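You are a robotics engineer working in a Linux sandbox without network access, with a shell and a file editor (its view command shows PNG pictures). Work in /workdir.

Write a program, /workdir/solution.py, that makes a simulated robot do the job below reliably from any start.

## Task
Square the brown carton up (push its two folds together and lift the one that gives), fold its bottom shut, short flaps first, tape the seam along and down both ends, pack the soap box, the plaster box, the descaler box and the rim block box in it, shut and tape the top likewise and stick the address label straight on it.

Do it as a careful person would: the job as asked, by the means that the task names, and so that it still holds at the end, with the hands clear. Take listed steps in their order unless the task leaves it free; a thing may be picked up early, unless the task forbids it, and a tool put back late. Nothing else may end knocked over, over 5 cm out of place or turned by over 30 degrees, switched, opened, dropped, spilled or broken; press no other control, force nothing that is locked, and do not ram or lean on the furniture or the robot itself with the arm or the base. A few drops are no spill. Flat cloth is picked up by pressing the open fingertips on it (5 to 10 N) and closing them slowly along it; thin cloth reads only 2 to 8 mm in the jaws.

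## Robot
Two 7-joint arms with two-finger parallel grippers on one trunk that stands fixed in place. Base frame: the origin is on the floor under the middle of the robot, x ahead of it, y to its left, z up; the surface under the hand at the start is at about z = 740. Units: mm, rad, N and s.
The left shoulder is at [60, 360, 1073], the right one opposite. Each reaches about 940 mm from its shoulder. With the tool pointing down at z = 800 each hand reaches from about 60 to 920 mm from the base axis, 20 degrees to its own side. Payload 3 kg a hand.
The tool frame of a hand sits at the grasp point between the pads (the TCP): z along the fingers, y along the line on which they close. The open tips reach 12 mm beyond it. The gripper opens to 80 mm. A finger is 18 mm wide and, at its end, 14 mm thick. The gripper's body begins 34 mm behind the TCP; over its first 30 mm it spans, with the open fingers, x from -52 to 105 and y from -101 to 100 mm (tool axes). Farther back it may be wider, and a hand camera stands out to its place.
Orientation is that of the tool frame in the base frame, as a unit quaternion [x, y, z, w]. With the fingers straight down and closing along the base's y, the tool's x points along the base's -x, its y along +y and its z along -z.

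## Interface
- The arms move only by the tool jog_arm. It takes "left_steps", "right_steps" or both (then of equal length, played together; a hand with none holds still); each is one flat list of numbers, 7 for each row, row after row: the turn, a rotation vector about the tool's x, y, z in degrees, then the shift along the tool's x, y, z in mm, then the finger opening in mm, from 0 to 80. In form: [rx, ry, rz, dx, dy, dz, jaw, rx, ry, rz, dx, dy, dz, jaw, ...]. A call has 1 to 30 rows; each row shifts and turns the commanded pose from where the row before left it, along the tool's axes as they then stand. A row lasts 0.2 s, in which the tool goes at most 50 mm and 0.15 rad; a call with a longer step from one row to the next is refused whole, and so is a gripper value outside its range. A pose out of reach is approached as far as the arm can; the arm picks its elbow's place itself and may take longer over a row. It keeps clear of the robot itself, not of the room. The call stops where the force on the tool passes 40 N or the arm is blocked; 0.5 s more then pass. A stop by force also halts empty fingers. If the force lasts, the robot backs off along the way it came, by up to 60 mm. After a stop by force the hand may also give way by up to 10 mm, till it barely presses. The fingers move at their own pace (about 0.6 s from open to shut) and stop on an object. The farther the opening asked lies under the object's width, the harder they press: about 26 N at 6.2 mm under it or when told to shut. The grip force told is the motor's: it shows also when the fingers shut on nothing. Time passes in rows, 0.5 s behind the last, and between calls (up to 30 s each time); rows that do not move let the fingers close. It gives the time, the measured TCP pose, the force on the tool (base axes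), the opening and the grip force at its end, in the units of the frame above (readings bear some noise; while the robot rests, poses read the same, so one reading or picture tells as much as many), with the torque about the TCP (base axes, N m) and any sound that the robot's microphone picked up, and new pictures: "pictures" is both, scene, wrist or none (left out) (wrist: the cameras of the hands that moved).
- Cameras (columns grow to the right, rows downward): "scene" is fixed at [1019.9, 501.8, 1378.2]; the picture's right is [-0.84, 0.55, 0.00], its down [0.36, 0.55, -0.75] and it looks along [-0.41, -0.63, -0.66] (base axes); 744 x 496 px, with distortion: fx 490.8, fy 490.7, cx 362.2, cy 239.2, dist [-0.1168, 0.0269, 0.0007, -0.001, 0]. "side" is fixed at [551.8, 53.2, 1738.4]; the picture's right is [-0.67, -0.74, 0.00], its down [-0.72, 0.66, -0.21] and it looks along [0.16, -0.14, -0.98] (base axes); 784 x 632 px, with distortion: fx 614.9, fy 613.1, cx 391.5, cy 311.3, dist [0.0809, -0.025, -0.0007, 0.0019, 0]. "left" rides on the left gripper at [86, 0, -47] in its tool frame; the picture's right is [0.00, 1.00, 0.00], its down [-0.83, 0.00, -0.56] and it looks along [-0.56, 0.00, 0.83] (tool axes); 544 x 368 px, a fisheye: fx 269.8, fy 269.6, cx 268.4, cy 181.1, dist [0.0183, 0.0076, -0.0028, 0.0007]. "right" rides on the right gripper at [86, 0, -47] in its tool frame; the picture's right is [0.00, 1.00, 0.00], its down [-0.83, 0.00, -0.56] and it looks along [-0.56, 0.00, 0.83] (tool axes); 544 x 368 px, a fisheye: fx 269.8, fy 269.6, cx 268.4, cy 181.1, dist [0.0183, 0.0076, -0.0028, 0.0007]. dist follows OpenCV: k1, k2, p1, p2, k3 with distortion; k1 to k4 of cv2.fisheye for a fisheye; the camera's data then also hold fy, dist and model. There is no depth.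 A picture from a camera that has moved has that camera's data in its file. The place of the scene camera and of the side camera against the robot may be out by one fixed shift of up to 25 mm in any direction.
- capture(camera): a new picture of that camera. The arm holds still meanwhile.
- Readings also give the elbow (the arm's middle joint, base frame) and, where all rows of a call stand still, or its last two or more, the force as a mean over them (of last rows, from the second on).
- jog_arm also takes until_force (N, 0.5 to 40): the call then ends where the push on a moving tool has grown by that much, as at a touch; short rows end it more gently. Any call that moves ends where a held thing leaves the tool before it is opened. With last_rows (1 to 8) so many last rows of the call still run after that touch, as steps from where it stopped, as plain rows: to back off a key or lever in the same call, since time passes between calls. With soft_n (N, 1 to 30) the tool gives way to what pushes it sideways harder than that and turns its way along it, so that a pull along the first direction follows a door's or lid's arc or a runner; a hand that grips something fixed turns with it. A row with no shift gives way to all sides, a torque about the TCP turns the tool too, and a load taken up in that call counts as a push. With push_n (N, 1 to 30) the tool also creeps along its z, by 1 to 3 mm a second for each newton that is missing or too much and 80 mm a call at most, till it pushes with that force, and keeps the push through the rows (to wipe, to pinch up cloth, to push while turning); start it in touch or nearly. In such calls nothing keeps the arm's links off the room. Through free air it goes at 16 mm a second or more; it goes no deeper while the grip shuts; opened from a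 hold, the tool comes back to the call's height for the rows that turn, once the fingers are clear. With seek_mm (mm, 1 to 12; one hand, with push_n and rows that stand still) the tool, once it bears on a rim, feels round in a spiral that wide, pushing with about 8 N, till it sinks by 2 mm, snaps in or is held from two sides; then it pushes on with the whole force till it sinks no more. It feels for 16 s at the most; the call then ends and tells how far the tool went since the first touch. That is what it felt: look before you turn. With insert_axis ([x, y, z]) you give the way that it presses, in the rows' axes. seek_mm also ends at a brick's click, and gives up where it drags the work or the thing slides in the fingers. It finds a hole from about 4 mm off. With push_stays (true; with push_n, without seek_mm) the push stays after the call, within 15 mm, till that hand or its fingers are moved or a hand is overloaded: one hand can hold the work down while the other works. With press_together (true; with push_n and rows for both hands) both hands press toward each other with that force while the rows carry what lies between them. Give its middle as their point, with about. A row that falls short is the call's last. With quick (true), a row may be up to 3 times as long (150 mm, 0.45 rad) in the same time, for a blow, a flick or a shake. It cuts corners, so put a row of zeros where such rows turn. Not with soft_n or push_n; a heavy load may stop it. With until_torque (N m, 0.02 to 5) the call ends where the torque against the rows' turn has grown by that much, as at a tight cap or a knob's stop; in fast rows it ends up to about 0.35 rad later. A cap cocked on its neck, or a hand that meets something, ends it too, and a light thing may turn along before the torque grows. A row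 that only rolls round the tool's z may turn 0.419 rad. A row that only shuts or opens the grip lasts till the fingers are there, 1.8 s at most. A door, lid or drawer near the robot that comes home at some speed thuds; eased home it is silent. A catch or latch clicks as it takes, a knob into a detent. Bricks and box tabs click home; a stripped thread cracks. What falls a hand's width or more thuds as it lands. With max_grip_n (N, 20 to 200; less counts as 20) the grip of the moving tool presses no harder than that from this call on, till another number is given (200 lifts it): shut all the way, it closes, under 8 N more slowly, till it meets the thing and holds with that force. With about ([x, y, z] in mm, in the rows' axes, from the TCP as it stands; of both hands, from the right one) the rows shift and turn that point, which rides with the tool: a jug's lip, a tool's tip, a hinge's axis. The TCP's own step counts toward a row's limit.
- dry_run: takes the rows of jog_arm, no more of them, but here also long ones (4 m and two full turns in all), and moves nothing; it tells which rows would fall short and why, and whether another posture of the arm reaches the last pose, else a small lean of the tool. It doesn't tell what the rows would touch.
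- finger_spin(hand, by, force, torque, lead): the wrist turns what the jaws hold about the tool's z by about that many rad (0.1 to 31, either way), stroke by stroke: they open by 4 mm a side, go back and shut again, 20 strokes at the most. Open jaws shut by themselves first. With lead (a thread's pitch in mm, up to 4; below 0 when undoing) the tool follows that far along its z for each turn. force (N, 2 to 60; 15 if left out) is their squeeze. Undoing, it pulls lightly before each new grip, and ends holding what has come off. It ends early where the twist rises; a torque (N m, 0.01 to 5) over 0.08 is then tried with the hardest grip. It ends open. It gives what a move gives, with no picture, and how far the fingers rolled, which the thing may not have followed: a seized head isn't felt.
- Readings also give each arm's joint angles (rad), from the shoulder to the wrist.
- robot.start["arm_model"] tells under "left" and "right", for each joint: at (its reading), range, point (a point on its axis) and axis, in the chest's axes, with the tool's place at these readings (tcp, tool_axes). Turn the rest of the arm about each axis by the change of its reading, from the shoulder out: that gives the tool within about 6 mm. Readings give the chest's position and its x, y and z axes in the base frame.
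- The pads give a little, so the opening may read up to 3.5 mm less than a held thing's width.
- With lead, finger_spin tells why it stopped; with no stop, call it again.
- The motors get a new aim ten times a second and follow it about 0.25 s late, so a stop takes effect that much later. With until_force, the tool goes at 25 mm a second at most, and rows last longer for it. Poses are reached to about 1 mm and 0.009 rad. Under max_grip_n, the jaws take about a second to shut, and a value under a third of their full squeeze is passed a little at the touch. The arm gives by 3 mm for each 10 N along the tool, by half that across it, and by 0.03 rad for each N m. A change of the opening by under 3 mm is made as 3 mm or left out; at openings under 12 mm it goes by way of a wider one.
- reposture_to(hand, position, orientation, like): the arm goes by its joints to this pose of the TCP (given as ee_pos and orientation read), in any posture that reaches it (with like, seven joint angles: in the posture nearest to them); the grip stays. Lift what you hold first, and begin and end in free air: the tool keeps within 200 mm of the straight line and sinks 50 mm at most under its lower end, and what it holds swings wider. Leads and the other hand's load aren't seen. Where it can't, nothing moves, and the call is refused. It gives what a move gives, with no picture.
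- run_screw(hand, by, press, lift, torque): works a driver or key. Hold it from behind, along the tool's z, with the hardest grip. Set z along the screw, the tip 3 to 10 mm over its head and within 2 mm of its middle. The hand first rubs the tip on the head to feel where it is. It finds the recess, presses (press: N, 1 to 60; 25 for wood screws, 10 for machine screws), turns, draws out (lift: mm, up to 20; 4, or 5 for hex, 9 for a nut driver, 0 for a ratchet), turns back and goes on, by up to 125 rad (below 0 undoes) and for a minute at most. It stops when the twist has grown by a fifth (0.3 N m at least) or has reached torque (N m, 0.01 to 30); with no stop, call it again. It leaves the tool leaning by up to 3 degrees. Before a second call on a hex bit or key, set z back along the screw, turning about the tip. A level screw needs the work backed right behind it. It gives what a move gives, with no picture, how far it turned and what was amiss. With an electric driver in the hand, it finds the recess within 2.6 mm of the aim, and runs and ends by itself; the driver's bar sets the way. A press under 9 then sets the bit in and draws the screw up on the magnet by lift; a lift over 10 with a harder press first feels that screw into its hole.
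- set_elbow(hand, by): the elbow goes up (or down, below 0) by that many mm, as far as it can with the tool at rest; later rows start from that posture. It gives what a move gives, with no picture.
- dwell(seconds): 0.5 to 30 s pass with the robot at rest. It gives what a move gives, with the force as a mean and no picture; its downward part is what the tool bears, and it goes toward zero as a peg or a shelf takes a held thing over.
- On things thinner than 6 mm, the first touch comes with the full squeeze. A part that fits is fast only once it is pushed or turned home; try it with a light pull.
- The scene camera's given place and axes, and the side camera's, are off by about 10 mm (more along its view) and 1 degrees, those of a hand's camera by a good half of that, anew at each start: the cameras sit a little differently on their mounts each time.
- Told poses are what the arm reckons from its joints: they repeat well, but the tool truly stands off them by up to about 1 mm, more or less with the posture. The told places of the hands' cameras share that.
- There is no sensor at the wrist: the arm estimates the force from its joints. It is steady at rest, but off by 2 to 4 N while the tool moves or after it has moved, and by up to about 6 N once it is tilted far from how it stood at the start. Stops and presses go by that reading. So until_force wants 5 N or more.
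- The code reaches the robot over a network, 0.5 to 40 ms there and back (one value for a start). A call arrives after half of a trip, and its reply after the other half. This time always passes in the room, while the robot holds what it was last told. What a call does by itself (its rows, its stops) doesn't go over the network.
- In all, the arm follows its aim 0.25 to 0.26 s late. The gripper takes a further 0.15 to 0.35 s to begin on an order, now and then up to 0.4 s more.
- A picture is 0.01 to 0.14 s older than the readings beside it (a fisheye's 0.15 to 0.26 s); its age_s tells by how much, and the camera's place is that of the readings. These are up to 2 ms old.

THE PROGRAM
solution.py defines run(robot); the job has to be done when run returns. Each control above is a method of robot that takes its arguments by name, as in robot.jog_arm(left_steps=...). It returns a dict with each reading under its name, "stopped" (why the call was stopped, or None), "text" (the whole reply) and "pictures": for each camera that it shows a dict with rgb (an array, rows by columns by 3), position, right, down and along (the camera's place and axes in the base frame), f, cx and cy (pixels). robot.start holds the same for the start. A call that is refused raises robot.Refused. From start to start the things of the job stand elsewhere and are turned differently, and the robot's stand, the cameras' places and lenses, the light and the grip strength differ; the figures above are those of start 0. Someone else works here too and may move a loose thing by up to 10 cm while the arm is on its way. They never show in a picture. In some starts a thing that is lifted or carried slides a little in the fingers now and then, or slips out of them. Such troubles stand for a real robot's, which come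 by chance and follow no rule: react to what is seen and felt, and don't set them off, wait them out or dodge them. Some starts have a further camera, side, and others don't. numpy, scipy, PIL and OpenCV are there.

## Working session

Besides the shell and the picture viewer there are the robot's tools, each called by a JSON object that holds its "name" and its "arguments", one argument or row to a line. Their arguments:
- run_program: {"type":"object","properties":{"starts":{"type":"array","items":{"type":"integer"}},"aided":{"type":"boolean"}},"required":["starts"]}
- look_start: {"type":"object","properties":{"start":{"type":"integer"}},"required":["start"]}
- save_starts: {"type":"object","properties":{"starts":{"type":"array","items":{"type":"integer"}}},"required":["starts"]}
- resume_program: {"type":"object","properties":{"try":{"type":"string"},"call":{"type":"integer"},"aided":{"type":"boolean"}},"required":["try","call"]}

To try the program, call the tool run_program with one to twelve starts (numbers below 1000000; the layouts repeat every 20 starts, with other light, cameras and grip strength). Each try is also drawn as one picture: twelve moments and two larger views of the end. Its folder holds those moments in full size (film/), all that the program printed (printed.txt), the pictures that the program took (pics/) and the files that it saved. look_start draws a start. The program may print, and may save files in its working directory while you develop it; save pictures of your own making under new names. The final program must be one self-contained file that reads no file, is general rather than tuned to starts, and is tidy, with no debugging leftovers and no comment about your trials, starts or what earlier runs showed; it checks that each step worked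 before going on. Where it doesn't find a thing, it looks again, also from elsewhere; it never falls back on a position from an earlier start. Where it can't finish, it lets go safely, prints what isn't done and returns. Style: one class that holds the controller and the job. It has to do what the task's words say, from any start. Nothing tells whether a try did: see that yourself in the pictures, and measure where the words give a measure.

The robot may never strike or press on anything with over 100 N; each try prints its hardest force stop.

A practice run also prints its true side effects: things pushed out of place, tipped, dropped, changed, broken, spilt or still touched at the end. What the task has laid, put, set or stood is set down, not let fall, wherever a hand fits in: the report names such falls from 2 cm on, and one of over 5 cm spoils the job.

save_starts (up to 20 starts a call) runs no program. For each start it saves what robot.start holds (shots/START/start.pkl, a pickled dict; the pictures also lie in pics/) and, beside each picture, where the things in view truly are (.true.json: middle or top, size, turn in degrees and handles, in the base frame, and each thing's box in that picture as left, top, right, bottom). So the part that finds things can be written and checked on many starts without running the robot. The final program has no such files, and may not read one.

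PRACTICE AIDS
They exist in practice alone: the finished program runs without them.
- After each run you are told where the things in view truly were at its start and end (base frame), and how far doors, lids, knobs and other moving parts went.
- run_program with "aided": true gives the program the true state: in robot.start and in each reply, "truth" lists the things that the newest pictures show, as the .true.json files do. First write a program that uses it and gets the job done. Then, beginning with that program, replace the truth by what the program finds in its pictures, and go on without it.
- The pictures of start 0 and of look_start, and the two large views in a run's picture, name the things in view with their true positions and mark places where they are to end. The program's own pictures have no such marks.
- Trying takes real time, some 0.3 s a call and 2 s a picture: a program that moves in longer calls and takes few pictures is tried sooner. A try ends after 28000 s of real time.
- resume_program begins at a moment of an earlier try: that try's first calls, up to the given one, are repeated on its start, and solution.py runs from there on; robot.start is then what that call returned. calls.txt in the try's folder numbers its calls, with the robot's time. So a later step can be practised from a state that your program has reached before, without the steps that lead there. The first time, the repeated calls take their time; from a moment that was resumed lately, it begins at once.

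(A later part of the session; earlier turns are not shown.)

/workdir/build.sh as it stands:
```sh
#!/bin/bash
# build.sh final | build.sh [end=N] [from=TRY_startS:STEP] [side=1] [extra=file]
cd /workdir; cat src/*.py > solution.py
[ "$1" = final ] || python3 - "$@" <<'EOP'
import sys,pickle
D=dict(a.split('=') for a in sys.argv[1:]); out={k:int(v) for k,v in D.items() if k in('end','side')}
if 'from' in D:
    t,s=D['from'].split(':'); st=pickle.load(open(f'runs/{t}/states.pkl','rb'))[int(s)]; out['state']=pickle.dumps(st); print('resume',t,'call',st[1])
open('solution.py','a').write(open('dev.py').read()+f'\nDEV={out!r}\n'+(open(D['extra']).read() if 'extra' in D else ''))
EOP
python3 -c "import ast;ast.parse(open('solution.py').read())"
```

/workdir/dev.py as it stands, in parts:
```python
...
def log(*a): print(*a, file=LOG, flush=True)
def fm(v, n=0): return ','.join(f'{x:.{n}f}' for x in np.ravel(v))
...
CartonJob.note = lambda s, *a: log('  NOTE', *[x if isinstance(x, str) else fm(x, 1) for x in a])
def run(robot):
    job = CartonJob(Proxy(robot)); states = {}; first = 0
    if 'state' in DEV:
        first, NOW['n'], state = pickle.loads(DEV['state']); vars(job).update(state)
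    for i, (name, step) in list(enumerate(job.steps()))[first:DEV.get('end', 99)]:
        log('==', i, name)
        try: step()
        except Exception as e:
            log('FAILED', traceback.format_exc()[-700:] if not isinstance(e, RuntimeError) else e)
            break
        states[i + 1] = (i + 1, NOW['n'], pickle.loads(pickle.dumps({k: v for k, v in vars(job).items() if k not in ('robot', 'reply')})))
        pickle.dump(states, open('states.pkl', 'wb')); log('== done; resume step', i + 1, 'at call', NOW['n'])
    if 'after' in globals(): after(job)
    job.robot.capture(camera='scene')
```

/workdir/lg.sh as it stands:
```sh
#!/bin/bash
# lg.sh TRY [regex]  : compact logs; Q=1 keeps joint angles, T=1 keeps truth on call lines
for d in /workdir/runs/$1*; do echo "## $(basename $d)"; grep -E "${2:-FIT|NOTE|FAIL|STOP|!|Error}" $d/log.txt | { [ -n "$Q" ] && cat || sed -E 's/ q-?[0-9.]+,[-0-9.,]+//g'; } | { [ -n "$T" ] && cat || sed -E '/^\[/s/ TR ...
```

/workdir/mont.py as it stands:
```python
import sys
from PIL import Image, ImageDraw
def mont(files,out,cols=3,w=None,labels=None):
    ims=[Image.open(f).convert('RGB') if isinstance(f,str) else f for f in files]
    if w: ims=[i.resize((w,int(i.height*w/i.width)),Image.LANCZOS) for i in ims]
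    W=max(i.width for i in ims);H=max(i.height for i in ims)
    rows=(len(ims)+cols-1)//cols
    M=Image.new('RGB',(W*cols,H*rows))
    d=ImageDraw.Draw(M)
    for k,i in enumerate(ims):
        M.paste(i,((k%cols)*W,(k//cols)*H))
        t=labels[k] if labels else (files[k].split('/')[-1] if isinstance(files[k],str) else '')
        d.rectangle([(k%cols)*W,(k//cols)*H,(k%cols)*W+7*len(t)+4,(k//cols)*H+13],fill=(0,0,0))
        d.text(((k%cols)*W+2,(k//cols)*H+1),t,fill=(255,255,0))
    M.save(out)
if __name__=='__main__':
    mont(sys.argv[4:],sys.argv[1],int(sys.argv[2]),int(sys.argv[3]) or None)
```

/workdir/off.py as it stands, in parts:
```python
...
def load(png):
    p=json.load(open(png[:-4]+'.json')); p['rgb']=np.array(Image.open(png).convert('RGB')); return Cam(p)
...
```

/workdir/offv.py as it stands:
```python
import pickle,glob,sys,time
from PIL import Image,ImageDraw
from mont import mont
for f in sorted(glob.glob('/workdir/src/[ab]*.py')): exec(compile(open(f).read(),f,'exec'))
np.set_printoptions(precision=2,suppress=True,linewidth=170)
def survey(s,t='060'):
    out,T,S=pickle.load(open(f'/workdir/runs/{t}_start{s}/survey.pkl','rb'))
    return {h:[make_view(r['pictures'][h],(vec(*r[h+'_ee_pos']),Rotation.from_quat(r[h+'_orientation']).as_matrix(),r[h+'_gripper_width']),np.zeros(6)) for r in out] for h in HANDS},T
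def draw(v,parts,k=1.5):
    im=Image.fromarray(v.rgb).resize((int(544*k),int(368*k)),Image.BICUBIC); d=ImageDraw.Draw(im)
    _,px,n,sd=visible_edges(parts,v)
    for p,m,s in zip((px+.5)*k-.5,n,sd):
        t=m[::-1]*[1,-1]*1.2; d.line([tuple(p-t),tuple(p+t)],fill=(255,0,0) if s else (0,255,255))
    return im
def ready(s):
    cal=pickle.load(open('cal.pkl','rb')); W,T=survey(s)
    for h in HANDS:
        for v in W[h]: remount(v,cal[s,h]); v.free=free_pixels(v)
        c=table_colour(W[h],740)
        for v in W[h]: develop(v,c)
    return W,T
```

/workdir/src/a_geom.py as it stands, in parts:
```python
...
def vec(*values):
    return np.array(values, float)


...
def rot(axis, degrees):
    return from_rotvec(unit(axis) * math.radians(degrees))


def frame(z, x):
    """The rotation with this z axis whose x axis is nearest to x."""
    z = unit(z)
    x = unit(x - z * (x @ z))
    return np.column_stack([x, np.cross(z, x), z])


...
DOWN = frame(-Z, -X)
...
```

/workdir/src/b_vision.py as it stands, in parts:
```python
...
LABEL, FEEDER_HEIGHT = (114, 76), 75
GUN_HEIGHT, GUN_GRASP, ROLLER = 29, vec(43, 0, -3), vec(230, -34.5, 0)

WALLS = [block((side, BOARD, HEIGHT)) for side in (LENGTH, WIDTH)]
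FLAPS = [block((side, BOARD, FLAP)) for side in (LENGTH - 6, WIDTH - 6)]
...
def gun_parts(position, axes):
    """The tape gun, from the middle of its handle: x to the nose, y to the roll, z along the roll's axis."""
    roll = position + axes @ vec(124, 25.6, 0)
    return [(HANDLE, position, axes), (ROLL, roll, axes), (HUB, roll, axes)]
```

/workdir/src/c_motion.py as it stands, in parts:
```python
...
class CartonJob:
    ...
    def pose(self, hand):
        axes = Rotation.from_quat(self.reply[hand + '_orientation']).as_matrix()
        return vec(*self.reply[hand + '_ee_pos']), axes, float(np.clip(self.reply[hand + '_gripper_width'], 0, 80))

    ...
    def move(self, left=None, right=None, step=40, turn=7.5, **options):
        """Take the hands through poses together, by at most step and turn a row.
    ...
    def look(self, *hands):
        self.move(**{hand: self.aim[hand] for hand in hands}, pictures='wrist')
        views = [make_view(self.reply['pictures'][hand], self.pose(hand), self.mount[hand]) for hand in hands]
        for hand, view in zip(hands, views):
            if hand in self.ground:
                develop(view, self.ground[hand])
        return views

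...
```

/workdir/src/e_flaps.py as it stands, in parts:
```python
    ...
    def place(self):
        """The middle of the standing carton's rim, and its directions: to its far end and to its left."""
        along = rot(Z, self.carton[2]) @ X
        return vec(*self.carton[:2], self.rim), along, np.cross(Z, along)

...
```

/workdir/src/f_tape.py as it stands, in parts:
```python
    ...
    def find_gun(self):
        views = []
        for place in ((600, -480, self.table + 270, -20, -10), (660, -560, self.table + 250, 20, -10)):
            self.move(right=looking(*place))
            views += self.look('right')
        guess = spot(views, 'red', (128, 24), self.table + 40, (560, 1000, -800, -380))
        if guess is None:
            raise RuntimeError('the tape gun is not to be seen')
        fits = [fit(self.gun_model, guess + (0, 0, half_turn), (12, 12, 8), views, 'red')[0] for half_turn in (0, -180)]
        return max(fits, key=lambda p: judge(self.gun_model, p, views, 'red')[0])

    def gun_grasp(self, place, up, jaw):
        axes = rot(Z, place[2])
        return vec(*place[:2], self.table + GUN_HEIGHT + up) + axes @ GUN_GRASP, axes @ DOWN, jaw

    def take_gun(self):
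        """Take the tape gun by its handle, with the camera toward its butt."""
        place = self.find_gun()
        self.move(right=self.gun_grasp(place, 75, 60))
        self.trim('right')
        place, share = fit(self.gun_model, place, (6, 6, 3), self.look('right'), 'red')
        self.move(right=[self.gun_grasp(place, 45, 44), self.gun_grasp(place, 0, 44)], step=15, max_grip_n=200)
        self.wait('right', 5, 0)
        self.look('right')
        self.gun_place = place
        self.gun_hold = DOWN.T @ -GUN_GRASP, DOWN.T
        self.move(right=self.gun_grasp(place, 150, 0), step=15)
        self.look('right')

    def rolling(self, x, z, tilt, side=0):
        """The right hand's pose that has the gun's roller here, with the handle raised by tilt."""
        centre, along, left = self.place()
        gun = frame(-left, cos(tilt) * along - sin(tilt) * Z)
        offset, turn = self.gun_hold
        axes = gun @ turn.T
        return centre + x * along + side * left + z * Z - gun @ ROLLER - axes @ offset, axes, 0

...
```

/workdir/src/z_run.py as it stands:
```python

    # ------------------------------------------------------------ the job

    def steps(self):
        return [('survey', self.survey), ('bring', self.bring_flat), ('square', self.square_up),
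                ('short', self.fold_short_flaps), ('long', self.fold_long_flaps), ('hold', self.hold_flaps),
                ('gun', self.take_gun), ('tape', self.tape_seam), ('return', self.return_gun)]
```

{"name": "resume_program", "arguments": {
  "try": "061_start7",
  "call": 100,
  "aided": true
}}

```text
start 7: the program ran to its end; ended at 260 s after 48 calls; force stops 0; side effects: none; picture: runs/062_start7/film.png
truly, at the start (base frame, mm): brown carton middle [737.0, -208.0, 742.0], turned -106.0 degrees; soap box middle [791.0, 51.0, 755.0], turned -98.0 degrees; brown carton inside top [694.0, -196.0, 828.0], turned -106.0 degrees; plaster box middle [790.0, 188.0, 753.0], turned -75.0 degrees; descaler box middle [669.0, 31.0, 757.0], turned -85.0 degrees; rim block box middle [675.0, 164.0, 756.0], turned -102.0 degrees; address label middle [912.0, 109.0, 815.0], turned -54.0 degrees; brown carton back bottom flap middle [599.0, -345.0, 752.0], turned to 0.0 degrees (shut 90.0, open 0.0); brown carton right bottom flap middle [593.0, -380.0, 745.0], turned to -0.0 degrees (shut 90.0, open 0.0); brown carton back wall middle [690.0, -372.0, 752.0], turned to 178.0 degrees (shut 90.0, open 0.0); brown carton right wall middle [680.0, -405.0, 745.0], turned to 2.0 degrees (shut 90.0, open 0.0); brown carton front bottom flap middle [647.0, -182.0, 742.0], turned to 0.0 degrees (shut 90.0, open 0.0); brown carton left bottom flap middle [661.0, -150.0, 749.0], turned to 0.0 degrees (shut 90.0, open 0.0); brown carton back top flap middle [780.0, -398.0, 752.0], turned to 0.0 degrees (shut 90.0, open 0.0); brown carton right top flap middle [766.0, -430.0, 745.0], turned to -0.0 degrees (shut 90.0, open 0.0); brown carton left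 wall middle [747.0, -175.0, 749.0], turned to 2.0 degrees (shut 90.0, open 0.0)
truly, at the end (base frame, mm): brown carton middle [717.0, -263.0, 876.0], turned 139.0 degrees; soap box middle [788.0, 107.0, 755.0], turned -65.0 degrees; brown carton inside top [660.0, -329.0, 921.0], turned 139.0 degrees; plaster box middle [788.0, 202.0, 753.0], turned -74.0 degrees; descaler box middle [669.0, 31.0, 757.0], turned -85.0 degrees; rim block box middle [675.0, 164.0, 756.0], turned -102.0 degrees; address label middle [912.0, 109.0, 815.0], turned -54.0 degrees; brown carton left bottom flap middle [719.0, -378.0, 924.0], turned to 88.6 degrees (shut 90.0, open 0.0); brown carton left wall middle [751.0, -407.0, 876.0], turned to 88.4 degrees (shut 90.0, open 0.0); brown carton front bottom flap middle [695.0, -289.0, 953.0], turned to 52.9 degrees (shut 90.0, open 0.0); brown carton back bottom flap middle [623.0, -366.0, 953.0], turned to 52.9 degrees (shut 90.0, open 0.0); brown carton left top flap middle [751.0, -407.0, 787.0], turned to 0.0 degrees (shut 90.0, open 0.0); brown carton front top flap middle [718.0, -262.0, 783.0], turned to -1.6 degrees (shut 90.0, open 0.0); carton leaflet middle [1073.0, -317.0, 873.0], turned -86.0 degrees; brown carton right bottom flap middle [598.0, -277.0, 924.0], turned to 88.6 degrees (shut 90.0, open 0.0); brown carton back wall middle [600.0, -392.0, 876.0], turned to 91.6 degrees (shut 90.0, open 0.0)
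truly, parts that move: brown carton back bottom flap turns from 90 (shut) to 0 (open) degrees: 0 at the start, -3.2 to 90.2 on the way, 52.9 at the end; brown carton right bottom flap turns from 90 (shut) to 0 (open) degrees: -0 at the start, -0 to 133.2 on the way, 88.6 at the end; brown carton back wall turns from 90 (shut) to 0 (open) degrees: 178 at the start, 53.5 to 178 on the way, 91.6 at the end; brown carton right wall turns from 90 (shut) to 0 (open) degrees: 2 at the start, 2 to 126.5 on the way, 88.4 at the end; brown carton front bottom flap turns from 90 (shut) to 0 (open) degrees: 0 at the start, -1.5 to 90.3 on the way, 52.9 at the end; brown carton left bottom flap turns from 90 (shut) to 0 (open) degrees: 0 at the start, 0 to 111 on the way, 88.6 at the end; brown carton back top flap turns from 90 (shut) to 0 (open) degrees: 0 at the start, -1.3 to 5.4 on the way, 5.4 at the end; brown carton right top flap turns from 90 (shut) to 0 (open) degrees: -0 at the start, -0 to 1.3 on the way, 1.3 at the end
```

```bash
cd /workdir && T=1 W=250 ./lg.sh 062 "." | cut -c1-230 | sed -E 's/ [fklr]W[0-9]+//g' | head -70; ls runs/062_start7/pics | tr '\n' ' '
```

```text
## 062_start7
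== 6 gun
[101] 189s find_gun:852 |r 600,-480,1010 F1,-0,0 w80 TR fB90 kB90 lB90 rB90 fT1 kT5 rT1 fw=738,-123,876/157/90 c=702.5,-202.5
[103] 190s find_gun:853 |r 600,-480,1011 F-0,-1,-1 w80 TR fB90 kB90 lB90 rB90 fT1 kT5 rT1 fw=738,-123,876/157/90 c=702.5,-202.5
[104] 191s find_gun:852 |r 661,-560,990 F0,-1,-0 w80 TR fB90 kB90 lB90 rB90 fT1 kT5 rT1 fw=738,-123,876/157/90 c=702.5,-202.5
[106] 192s find_gun:853 |r 661,-560,990 F0,-1,-0 w80 TR fB90 kB90 lB90 rB90 fT1 kT5 rT1 fw=738,-123,876/157/90 c=702.5,-202.5
  FIT1 find_gun:857 red 701.9,-617.2,10.1 q0.88 
  FIT2 find_gun:857 red 701.8,-617.2,-169.9 q0.53 
[107] 195s take_gun:867 |r 745,-609,841 F1,-1,1 w60 TR fB90 kB90 lB90 rB90 fT1 kT5 rT1 fw=738,-123,876/157/90 c=702.5,-202.5
[109] 195s take_gun:869 |r 745,-609,842 F1,-0,1 w60 TR fB90 kB90 lB90 rB90 fT1 rT1 fw=738,-123,876/157/90 c=702.5,-202.5
  FIT3 take_gun:869 red 703.2,-617,9.9 q0.85 red tape gun=784,-586,769/10 
[110] 197s take_gun:870 |r 745,-610,767 F-0,-1,1 w44 TR fB90 kB90 lB90 rB90 fT1 rT1 fw=738,-123,876/157/90 c=702.5,-202.5
[111] 200s take_gun:871 |r 745,-610,767 F1,-0,3 w22 TR fB90 kB90 lB90 rB90 fT1 rT1 fw=738,-123,876/157/90 c=702.5,-202.5
[113] 200s take_gun:872 |r 745,-610,767 F0,-0,4 w22 TR fB90 kB90 lB90 rB90 fT1 rT1 fw=738,-123,876/157/90 c=702.5,-202.5
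[114] 203s take_gun:875 |r 746,-610,917 F1,1,-5 w22 TR fB90 kB90 lB90 rB90 fT1 rT1 fw=738,-123,876/157/90 c=702.5,-202.5
[116] 204s take_gun:876 |r 746,-610,917 F0,0,-5 w22 TR fB90 kB90 lB90 rB90 fT1 rT1 fw=738,-123,876/157/90 c=702.5,-202.5
== done; resume step 7 at call 116
== 7 tape
[117] 206s tape_seam:894 |r 700,-520,1000 F0,-0,-4 w22 TR fB90 kB90 lB90 rB90 fT1 rT1 fw=738,-123,876/157/90 c=702.5,-202.5
[118] 213s roll:888 |r 807,-320,1193 F0,-3,-2 w22 TR fB90 kB90 lB90 rB90 fT1 rT1 fw=739,-123,876/157/90 c=703,-202.5
[119] 214s roll:888 |r 884,-272,1173 F0,-5,-3 w22 TR fB90 kB90 lB90 rB90 fT1 rT1 fw=739,-123,876/157/90 c=703,-202.5
[121] 215s tape_seam:896 |l 647,-161,944 F-0,2,10 w31 |r 883,-271,1173 F1,-4,-3 w22 TR fB90 kB90 lB90 rB90 fT1 rT1 fw=739,-123,876/157/90 c=703,-202.5
[122] 216s roll:888 |r 913,-283,1059 F2,-2,-2 w22 TR fB90 kB90 lB90 rB90 fT1 rT1 fw=739,-123,876/157/90 c=703,-202.5
[123] 218s roll:888 |r 895,-277,1059 F0,-3,-2 w22 TR fB90 kB90 lB90 rB90 fT1 rT1 fw=739,-123,876/157/90 c=703,-202.5
[125] 218s tape_seam:900 |l 647,-161,944 F-1,1,10 w31 |r 895,-277,1059 F2,-2,-2 w22 TR fB90 kB90 lB90 rB90 fT1 rT1 fw=739,-123,876/157/90 c=703,-202.5
[126] 220s roll:888 |r 876,-269,1060 F5,-4,-2 w23 TR fB90 kB90 lB90 rB90 fT1 rT1 fw=738,-123,876/157/90 c=702.5,-202.5
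[127] 224s roll:888 |r 876,-269,1105 F4,-6,-2 w23 TR fB90 kB90 lB90 rB90 fT1 rT1 fw=738,-123,876/158/90 c=702.5,-202
[128] 228s roll:888 |r 824,-248,1131 F2,-3,-2 w22 TR fB90 kB90 lB90 rB90 fT1 rT1 fw=738,-123,876/158/90 c=702.5,-202
[129] 230s roll:888 |r 810,-242,1126 F1,-4,6 w22 TR fB90 kB90 lB90 rB90 fT1 rT1 fw=738,-123,876/158/90 c=702.5,-202
[131] 231s tape_seam:905 |l 647,-161,944 F-1,2,10 w31 |r 810,-242,1126 F1,-4,6 w22 TR fB90 kB90 lB90 rB90 fT1 rT1 fw=738,-123,876/158/90 c=702.5,-202
[132] 236s roll:888 |r 702,-197,1125 F4,-5,12 w22 TR fB90 kB90 lB90 rB90 fT1 rT1 fw=738,-123,876/158/90 c=702.5,-202
[134] 236s tape_seam:907 |l 647,-161,944 F-1,2,10 w31 |r 702,-197,1125 F4,-5,12 w22 TR fB90 kB90 lB90 rB90 fT1 rT1 fw=738,-123,876/158/90 c=702.5,-202
[135] 238s tape_seam:908 |l 646,-161,963 F-2,2,1 w32 TR fB90 kB77 lB90 rB90 fT2 rT1 fw=739,-121,876/158/90 c=703.5,-200.5
[136] 242s tape_seam:909 |l 735,-115,994 F-0,0,1 w80 ! left hand out of reach, approached as far as the arm can: row 17 (row 17: the arm is stretched; short by 16 mm and 0.087 rad) TR fB90 kB53 lB90 rB90 fT2 rT1 fw=739,-121,876/15
FAILED a pose was out of reach
[137] 245s after:1008 |l 474,-75,989 F-0,0,0 w80 TR fB90 kB53 lB90 rB90 fT2 rT1 fw=739,-120,876/158/90 c=703.5,-199.5
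[139] 246s after:1008 |l 474,-75,989 F-0,0,0 w80 TR fB90 kB53 lB90 rB90 rT1 fw=739,-120,876/158/90 c=703.5,-199.5
[140] 248s after:1009 |l 634,-107,1078 F-1,-0,2 w80 TR fB90 kB53 lB90 rB90 rT1 fw=739,-120,876/158/90 c=703.5,-199
[142] 248s after:1009 |l 634,-107,1078 F0,0,1 w80 TR fB90 kB53 lB90 rB90 rT1 fw=739,-120,876/158/90 c=703.5,-199
[143] 250s rest:545 |l 599,90,1061 F-0,0,2 w80 TR fB90 kB53 lB90 rB90 fT3 rT1 fw=739,-120,876/158/90 c=703.5,-199
[144] 257s after:1011 |r 815,-366,1016 F0,-1,2 w80 TR fB53 kB53 lB89 rB89 fT-2 fw=717,-263,876/139/90 c=658.5,-327.5
[145] 259s after:1011 |r 857,-351,996 F0,1,-2 w80 TR fB53 kB53 lB89 rB89 fT-2 fw=717,-263,876/139/90 c=658.5,-327.5
[147] 260s after:1011 |r 857,-352,995 F0,1,-2 w80 TR fB53 kB53 lB89 rB89 fT-2 fw=717,-263,876/139/90 c=658.5,-327.5
125_side.json 125_side.png 127_right.json 127_right.png 128_side.json 128_side.png 130_right.json 130_right.png 131_side.json 131_side.png 133_right.json 133_right.png 135_side.json 135_side.png 138_right.json 138_right.png 139_side.json 139_side.png 141_right.json 141_right.png 142_side.json 142_side.png 147_left.json 147_left.png 147_right.json 147_right.png 148_side.json 148_side.png 152_left.json 152_left.png 152_right.json 152_right.png 153_side.json 153_side.png 159_left.json 159_left.png 159_right.json 159_right.png 160_side.json 160_side.png 162_left.json 162_left.png 162_right.json 162_right.png 163_side.json 163_side.png 168_left.json 168_left.png 169_side.json 169_side.png 171_left.json 171_left.png 172_side.json 172_side.png 177_right.json 177_right.png 178_side.json 178_side.png 179_scene.json 179_scene.png 
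```

```bash
cd /workdir && P=runs/062_start7/pics; python3 mont.py v/a.png 3 0 $P/138_right.png $P/141_right.png $P/152_right.png $P/147_left.png $P/159_left.png $P/162_left.png
```

```text
(no output)
```

View /workdir/v/a.png

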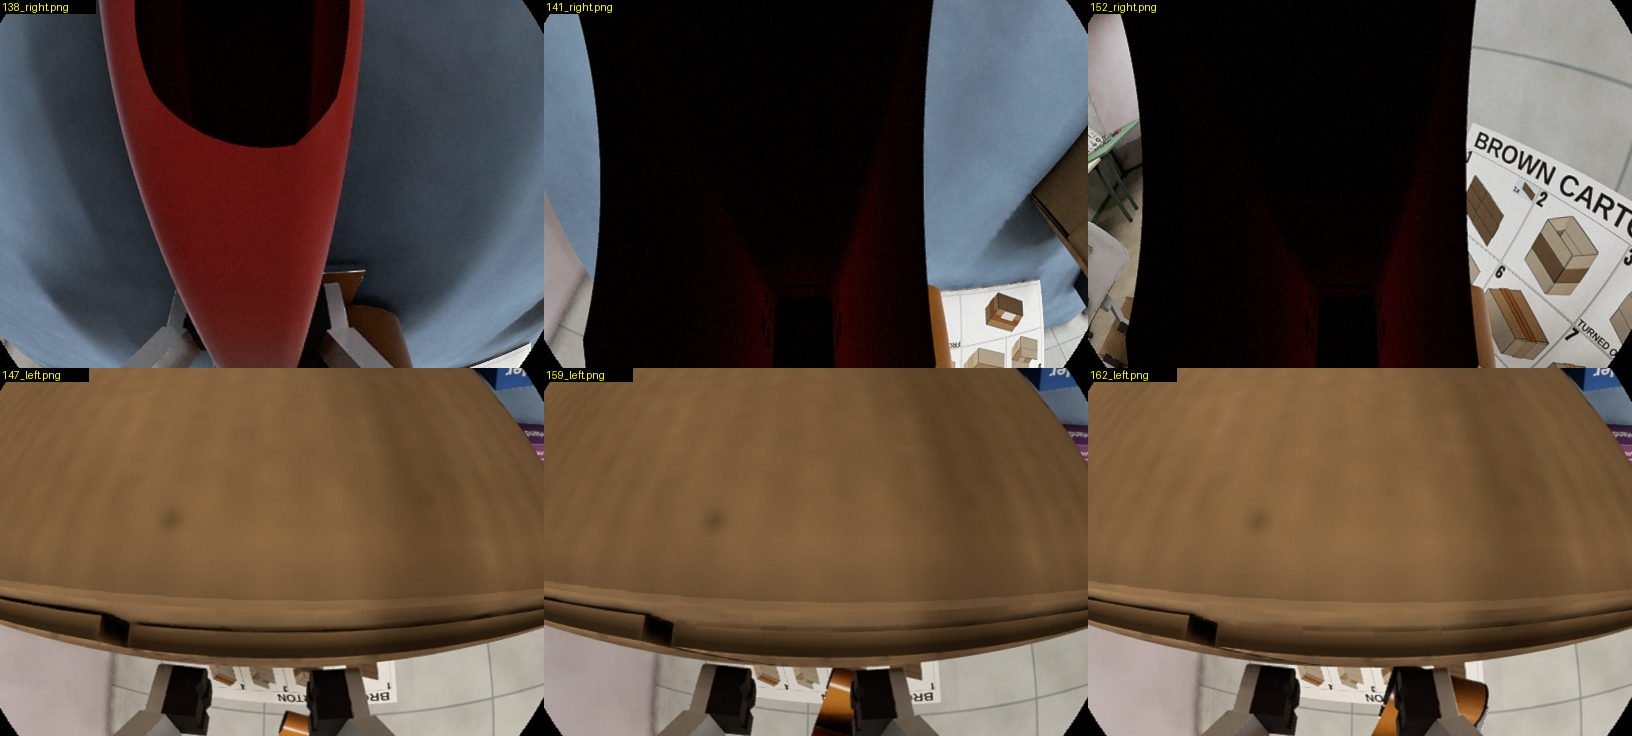

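```bash
cd /workdir && P=runs/062_start7; python3 - <<'EOF'
from PIL import Image
from mont import mont
P='/workdir/runs/062_start7/'
a=Image.open(P+'fit001_0.png').resize((816,552),Image.BICUBIC); b=Image.open(P+'fit001_1.png').resize((816,552),Image.BICUBIC)
c=Image.open(P+'pics/160_side.png').crop((200,150,600,420)).resize((816,552),Image.BICUBIC); d=Image.open(P+'pics/148_side.png').crop((200,150,600,420)).resize((816,552),Image.BICUBIC)
mont([a,b,c,d],'v/a.png',2,labels=list('abcd'))
EOF
```

```text
(no output)
```

View /workdir/v/a.png

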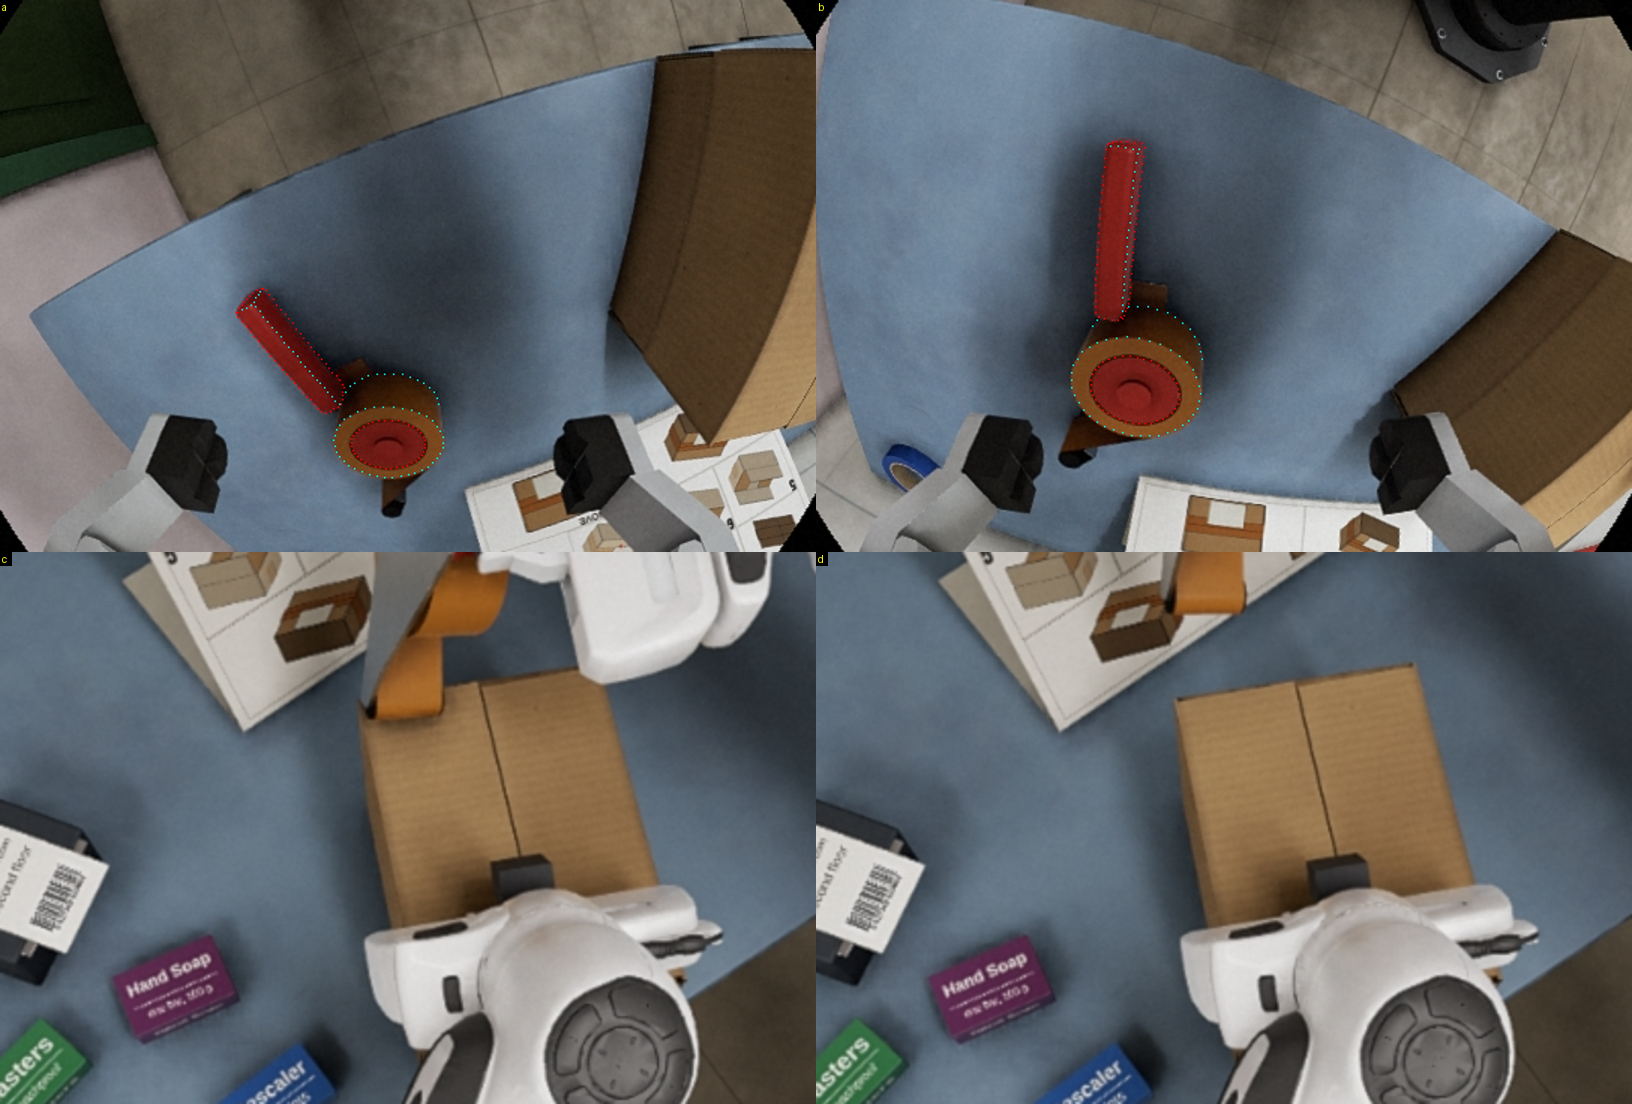

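```bash
cd /workdir && ls runs/061_start7/pics | grep side.png | tr '\n' ' '; python3 - <<'EOF'
from PIL import Image
from mont import mont
import glob
fs=sorted(glob.glob('/workdir/runs/061_start7/pics/*side.png'))[6:14]
mont([Image.open(f).crop((130,170,560,520)) for f in fs],'v/a.png',4,labels=[f[-12:] for f in fs])
EOF
```

```text
000_side.png 004_side.png 008_side.png 011_side.png 015_side.png 018_side.png 022_side.png 036_side.png 046_side.png 065_side.png 069_side.png 075_side.png 083_side.png 096_side.png 110_side.png 113_side.png 120_side.png 124_side.png 
```

View /workdir/v/a.png

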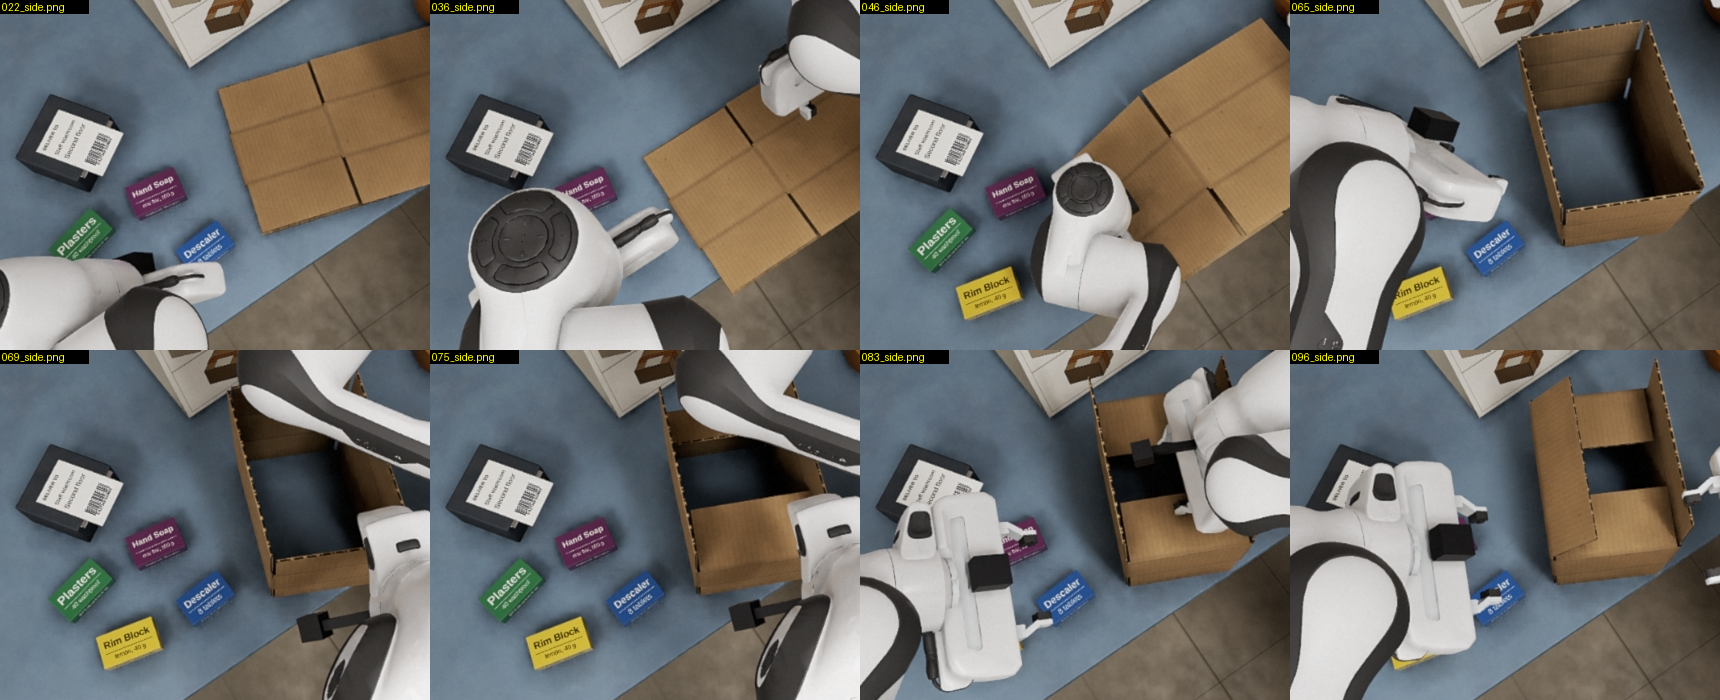

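```bash
cd /workdir && python3 - <<'EOF'
from PIL import Image
from mont import mont
import glob
fs=sorted(glob.glob('/workdir/runs/062_start7/pics/*side.png'))[-4:]
mont([Image.open(f).crop((130,130,660,520)).resize((400,294)) for f in fs],'v/a.png',4,labels=[f[-12:] for f in fs])
EOF
```

```text
(no output)
```

View /workdir/v/a.png

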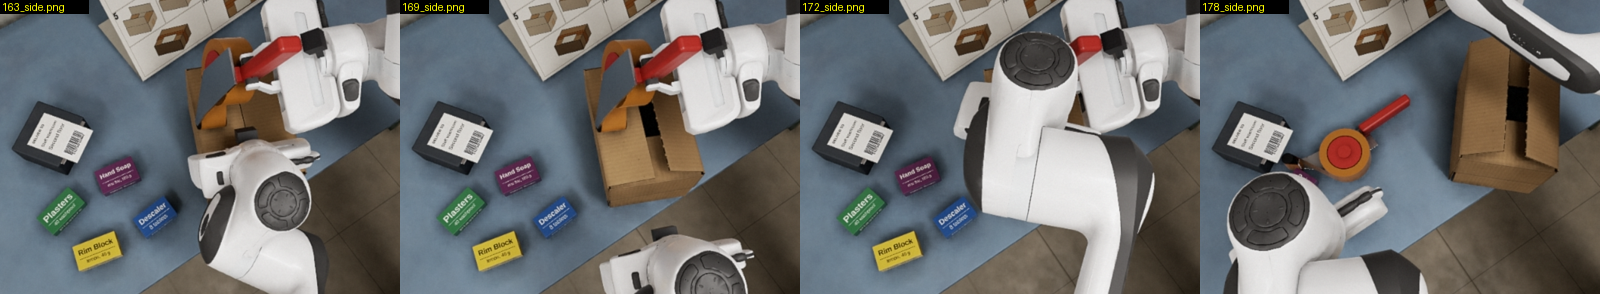

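```bash
cd /workdir && python3 - <<'EOF'
p='/workdir/dev.py'; s=open(p).read()
s=s.replace("def run(robot):","""def gun_truth(job):
    for t in job.robot.r.capture(camera='scene').get('truth') or []:
        if t['name'] == 'red tape gun':
            p, R, _ = job.pose('right'); c, h = R.T @ (vec(*t['centre']) - p), R.T @ (vec(*t['handles'][0]) - p)
            log('  NOTE gun in tool: centre', fm(c, 1), 'handle', fm(h, 1), 'pitch', fm(math.degrees(math.atan2(c[2] - h[2], h[0] - c[0])), 1), 'yaw', t['yaw'], 'tilt', t['tilt'])
    NOW['n'] += 1
def run(robot):""")
open(p,'w').write(s)
p='/workdir/src/f_tape.py'; s=open(p).read()
s=s.replace("axes @ GUN_GRASP, axes @ DOWN, jaw","axes @ GUN_GRASP, axes @ GUN_HAND, jaw")
s=s.replace("DOWN.T @ -GUN_GRASP, DOWN.T","GUN_HAND.T @ -GUN_GRASP, GUN_HAND.T")
s=s.replace("        self.look('right')\n        self.gun_place","        gun_truth(self)\n        self.gun_place")
s=s.replace("step=15)\n        self.look('right')\n\n    def rolling","step=15)\n        gun_truth(self)\n\n    def rolling")
open(p,'w').write(s)
p='/workdir/src/b_vision.py'; s=open(p).read()
s=s.replace("vec(230, -34.5, 0)\n","vec(230, -34.5, 0)\nGUN_HAND = rot(Y, -12) @ DOWN\n")
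open(p,'w').write(s)
p='/workdir/src/z_run.py'; s=open(p).read()
s=s.replace("('hold', self.hold_flaps),\n                ('gun', self.take_gun),","('gun', self.take_gun),\n                ('hold', self.hold_flaps),")
open(p,'w').write(s)
EOF
cat > x1.py <<'EOF'
def after(job):
    centre, along, left = job.place()
    job.move(right=(vec(700, -520, job.table + 260),), step=15)
    job.move(right=[job.rolling(100, 110, 80, -130), job.rolling(150, 90, 80)], step=25, turn=5); gun_truth(job)
    V = []
    for p, R in ((centre + 40*along + 230 * left + 190 * Z, rot(along, -45) @ frame(-Z, left - 0.6*along)),
                 (centre - 100 * along + 130 * left + 170 * Z, rot(left - along*.5, -45) @ frame(-Z, left*.5 - along)),
                 (centre - 110 * along + 190 * Z, rot(left, -50) @ frame(-Z, -along)),
                 (centre - 70 * along + 140 * Z, rot(left, -15) @ frame(-Z, -along))):
        try: job.move((p, R, 80))
        except RuntimeError as e: log(e)
        V += job.look('left')
    pickle.dump(([{k: x for k, x in vars(v).items()} for v in V], job.pose('right'), job.gun_hold, job.carton), open('gunviews.pkl', 'wb'))
EOF
./build.sh from=061_start7:5 end=6 side=1 extra=x1.py
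```

```text
resume 061_start7 call 91
```

{"name": "resume_program", "arguments": {
  "try": "061_start7",
  "call": 91,
  "aided": true
}}

```text
start 7: the program ran to its end; ended at 208 s after 31 calls; force stops 0; side effects: supplies gun is still touched; picture: runs/063_start7/film.png
truly, at the start (base frame, mm): brown carton middle [737.0, -208.0, 742.0], turned -106.0 degrees; soap box middle [791.0, 51.0, 755.0], turned -98.0 degrees; brown carton inside top [694.0, -196.0, 828.0], turned -106.0 degrees; plaster box middle [790.0, 188.0, 753.0], turned -75.0 degrees; descaler box middle [669.0, 31.0, 757.0], turned -85.0 degrees; rim block box middle [675.0, 164.0, 756.0], turned -102.0 degrees; address label middle [912.0, 109.0, 815.0], turned -54.0 degrees; brown carton back bottom flap middle [599.0, -345.0, 752.0], turned to 0.0 degrees (shut 90.0, open 0.0); brown carton right bottom flap middle [593.0, -380.0, 745.0], turned to -0.0 degrees (shut 90.0, open 0.0); brown carton back wall middle [690.0, -372.0, 752.0], turned to 178.0 degrees (shut 90.0, open 0.0); brown carton right wall middle [680.0, -405.0, 745.0], turned to 2.0 degrees (shut 90.0, open 0.0); brown carton front bottom flap middle [647.0, -182.0, 742.0], turned to 0.0 degrees (shut 90.0, open 0.0); brown carton left bottom flap middle [661.0, -150.0, 749.0], turned to 0.0 degrees (shut 90.0, open 0.0); brown carton back top flap middle [780.0, -398.0, 752.0], turned to 0.0 degrees (shut 90.0, open 0.0); brown carton right top flap middle [766.0, -430.0, 745.0], turned to -0.0 degrees (shut 90.0, open 0.0); brown carton left wall middle [747.0, -175.0, 749.0], turned to 2.0 degrees (shut 90.0, open 0.0)
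truly, at the end (base frame, mm): brown carton middle [744.0, -111.0, 876.0], turned 156.0 degrees; soap box middle [791.0, 51.0, 755.0], turned -98.0 degrees; brown carton inside top [709.0, -191.0, 921.0], turned 156.0 degrees; plaster box middle [790.0, 188.0, 753.0], turned -75.0 degrees; descaler box middle [669.0, 31.0, 757.0], turned -85.0 degrees; rim block box middle [675.0, 164.0, 756.0], turned -102.0 degrees; address label middle [912.0, 109.0, 815.0], turned -54.0 degrees; red tape gun middle [869.0, -258.0, 1168.0], turned -1.0 degrees; brown carton back bottom flap middle [682.0, -241.0, 959.0], turned to 42.9 degrees (shut 90.0, open 0.0); brown carton front bottom flap middle [733.0, -136.0, 961.0], turned to 38.5 degrees (shut 90.0, open 0.0); brown carton right bottom flap middle [635.0, -159.0, 924.0], turned to 88.4 degrees (shut 90.0, open 0.0); brown carton right wall middle [595.0, -140.0, 876.0], turned to 88.3 degrees (shut 90.0, open 0.0); brown carton left bottom flap middle [779.0, -220.0, 925.0], turned to 88.2 degrees (shut 90.0, open 0.0); brown carton back wall middle [670.0, -268.0, 876.0], turned to 91.7 degrees (shut 90.0, open 0.0); brown carton left wall middle [818.0, -239.0, 876.0], turned to 88.3 degrees (shut 90.0, open 0.0); brown carton right top flap middle [596.0, -141.0, 787.0], turned to 1.3 degrees (shut 90.0, open 0.0)
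truly, parts that move: brown carton back bottom flap turns from 90 (shut) to 0 (open) degrees: 0 at the start, -3.2 to 87.5 on the way, 42.9 at the end; brown carton right bottom flap turns from 90 (shut) to 0 (open) degrees: -0 at the start, -0 to 133.2 on the way, 88.4 at the end; brown carton back wall turns from 90 (shut) to 0 (open) degrees: 178 at the start, 53.5 to 178 on the way, 91.7 at the end; brown carton right wall turns from 90 (shut) to 0 (open) degrees: 2 at the start, 2 to 126.5 on the way, 88.3 at the end; brown carton front bottom flap turns from 90 (shut) to 0 (open) degrees: 0 at the start, -1.5 to 86.7 on the way, 38.5 at the end; brown carton left bottom flap turns from 90 (shut) to 0 (open) degrees: 0 at the start, 0 to 111 on the way, 88.2 at the end; brown carton back top flap turns from 90 (shut) to 0 (open) degrees: 0 at the start, -1.3 to 1.9 on the way, 1.5 at the end; brown carton right top flap turns from 90 (shut) to 0 (open) degrees: -0 at the start, -0 to 1.3 on the way, 1.3 at the end
```

```bash
cd /workdir && Q=1 ./lg.sh 063 "NOTE|FIT|after|take_gun|reach" | cut -c1-170; python3 - <<'EOF'
from offv import *
V,pose,hold,carton=pickle.load(open('runs/063_start7/gunviews.pkl','rb')); V=[SimpleNamespace(**v) for v in V]
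parts=gun_parts(pose[0]+pose[1]@hold[0],pose[1]@hold[1])
mont([draw(v,parts) for v in V],'v/a.png',2,labels=list('abcd'))
EOF
```

```text
## 063_start7
  FIT1 find_gun:858 red 701.6,-617.4,10.1 q0.87 red tape gun=784,-586,769/10 
  FIT2 find_gun:858 red 701.5,-617.4,-169.9 q0.51 red tape gun=784,-586,769/10 
[98] 179s take_gun:868 |r 745,-610,842 F-0,-0,2 w60 q-0.6,0.8,0.3,1.6,-0.1,0.6,-0.5
[100] 180s take_gun:870 |r 744,-610,842 F0,-1,1 w60 q-0.6,0.8,0.3,1.6,-0.1,0.6,-0.5
  FIT3 take_gun:870 red 703.2,-616.9,9.9 q0.80 red tape gun=784,-586,769/10 
[101] 182s take_gun:871 |r 746,-609,764 F1,-0,2 w44 q-0.6,0.9,0.2,1.5,-0.1,0.5,-0.5
[102] 184s take_gun:872 |r 746,-609,765 F2,-1,0 w22 q-0.6,0.9,0.2,1.5,-0.1,0.5,-0.5
  NOTE gun in tool: centre -41.6,16,4.5 handle 49.8,-0.6,-15.1 pitch 12.1 yaw 10 tilt 0
[104] 186s take_gun:876 |r 745,-609,915 F-0,0,-4 w22 q-0.6,0.7,0.3,1.6,-0.1,0.7,-0.5
  NOTE gun in tool: centre -41,16.9,8.1 handle 49.1,-0.7,-18.4 pitch 16.4 yaw 10 tilt 4
[106] 189s after:1015 |r 698,-520,999 F1,-1,-4 w22 q-0.6,0.3,0.4,1.9,-0,0.7,-0.4
[107] 195s after:1016 |r 797,-296,1216 F1,-3,-4 w22 q-0.6,0.4,0.6,1.6,1.3,1.1,1.1
[108] 197s after:1016 |r 846,-247,1206 F1,-2,-2 w22 q-0.4,0.6,0.6,1.3,1.2,0.9,1.2
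  NOTE gun in tool: centre -41.8,18.5,7.4 handle 48.5,0.4,-18.1 pitch 15.7 yaw -1 tilt 94
[110] 199s after:1022 |l 761,12,1098 F-1,1,0 w80 q0.1,1.2,0.7,0.4,0.2,1.6,-1.2 ! left hand out of reach, approached as far as the arm can: row 3 (row 3: the arm is stretc
a pose was out of reach
[112] 200s after:1024 |l 761,12,1098 F-0,1,1 w80 q0.1,1.2,0.7,0.4,0.2,1.6,-1.2
[113] 203s after:1022 |l 671,-29,1097 F-2,2,1 w80 q0.6,0.3,-0,1.8,-0.9,0.6,0.4
[115] 204s after:1024 |l 670,-29,1096 F-2,3,1 w80 q0.6,0.3,-0,1.8,-0.9,0.6,0.4
[116] 205s after:1022 |l 608,-145,1116 F-3,3,1 w80 q0.7,0.3,-0,1.8,-0.9,0.3,1.1
[118] 206s after:1024 |l 608,-144,1116 F-2,3,1 w80 q0.7,0.3,-0,1.8,-0.9,0.3,1.1
[119] 208s after:1022 |l 644,-160,1067 F-1,1,3 w80 q0.6,0.7,0.3,1.2,-0.3,1.1,0.4
[121] 208s after:1024 |l 645,-160,1066 F-1,1,2 w80 q0.6,0.7,0.3,1.2,-0.3,1.1,0.4
```

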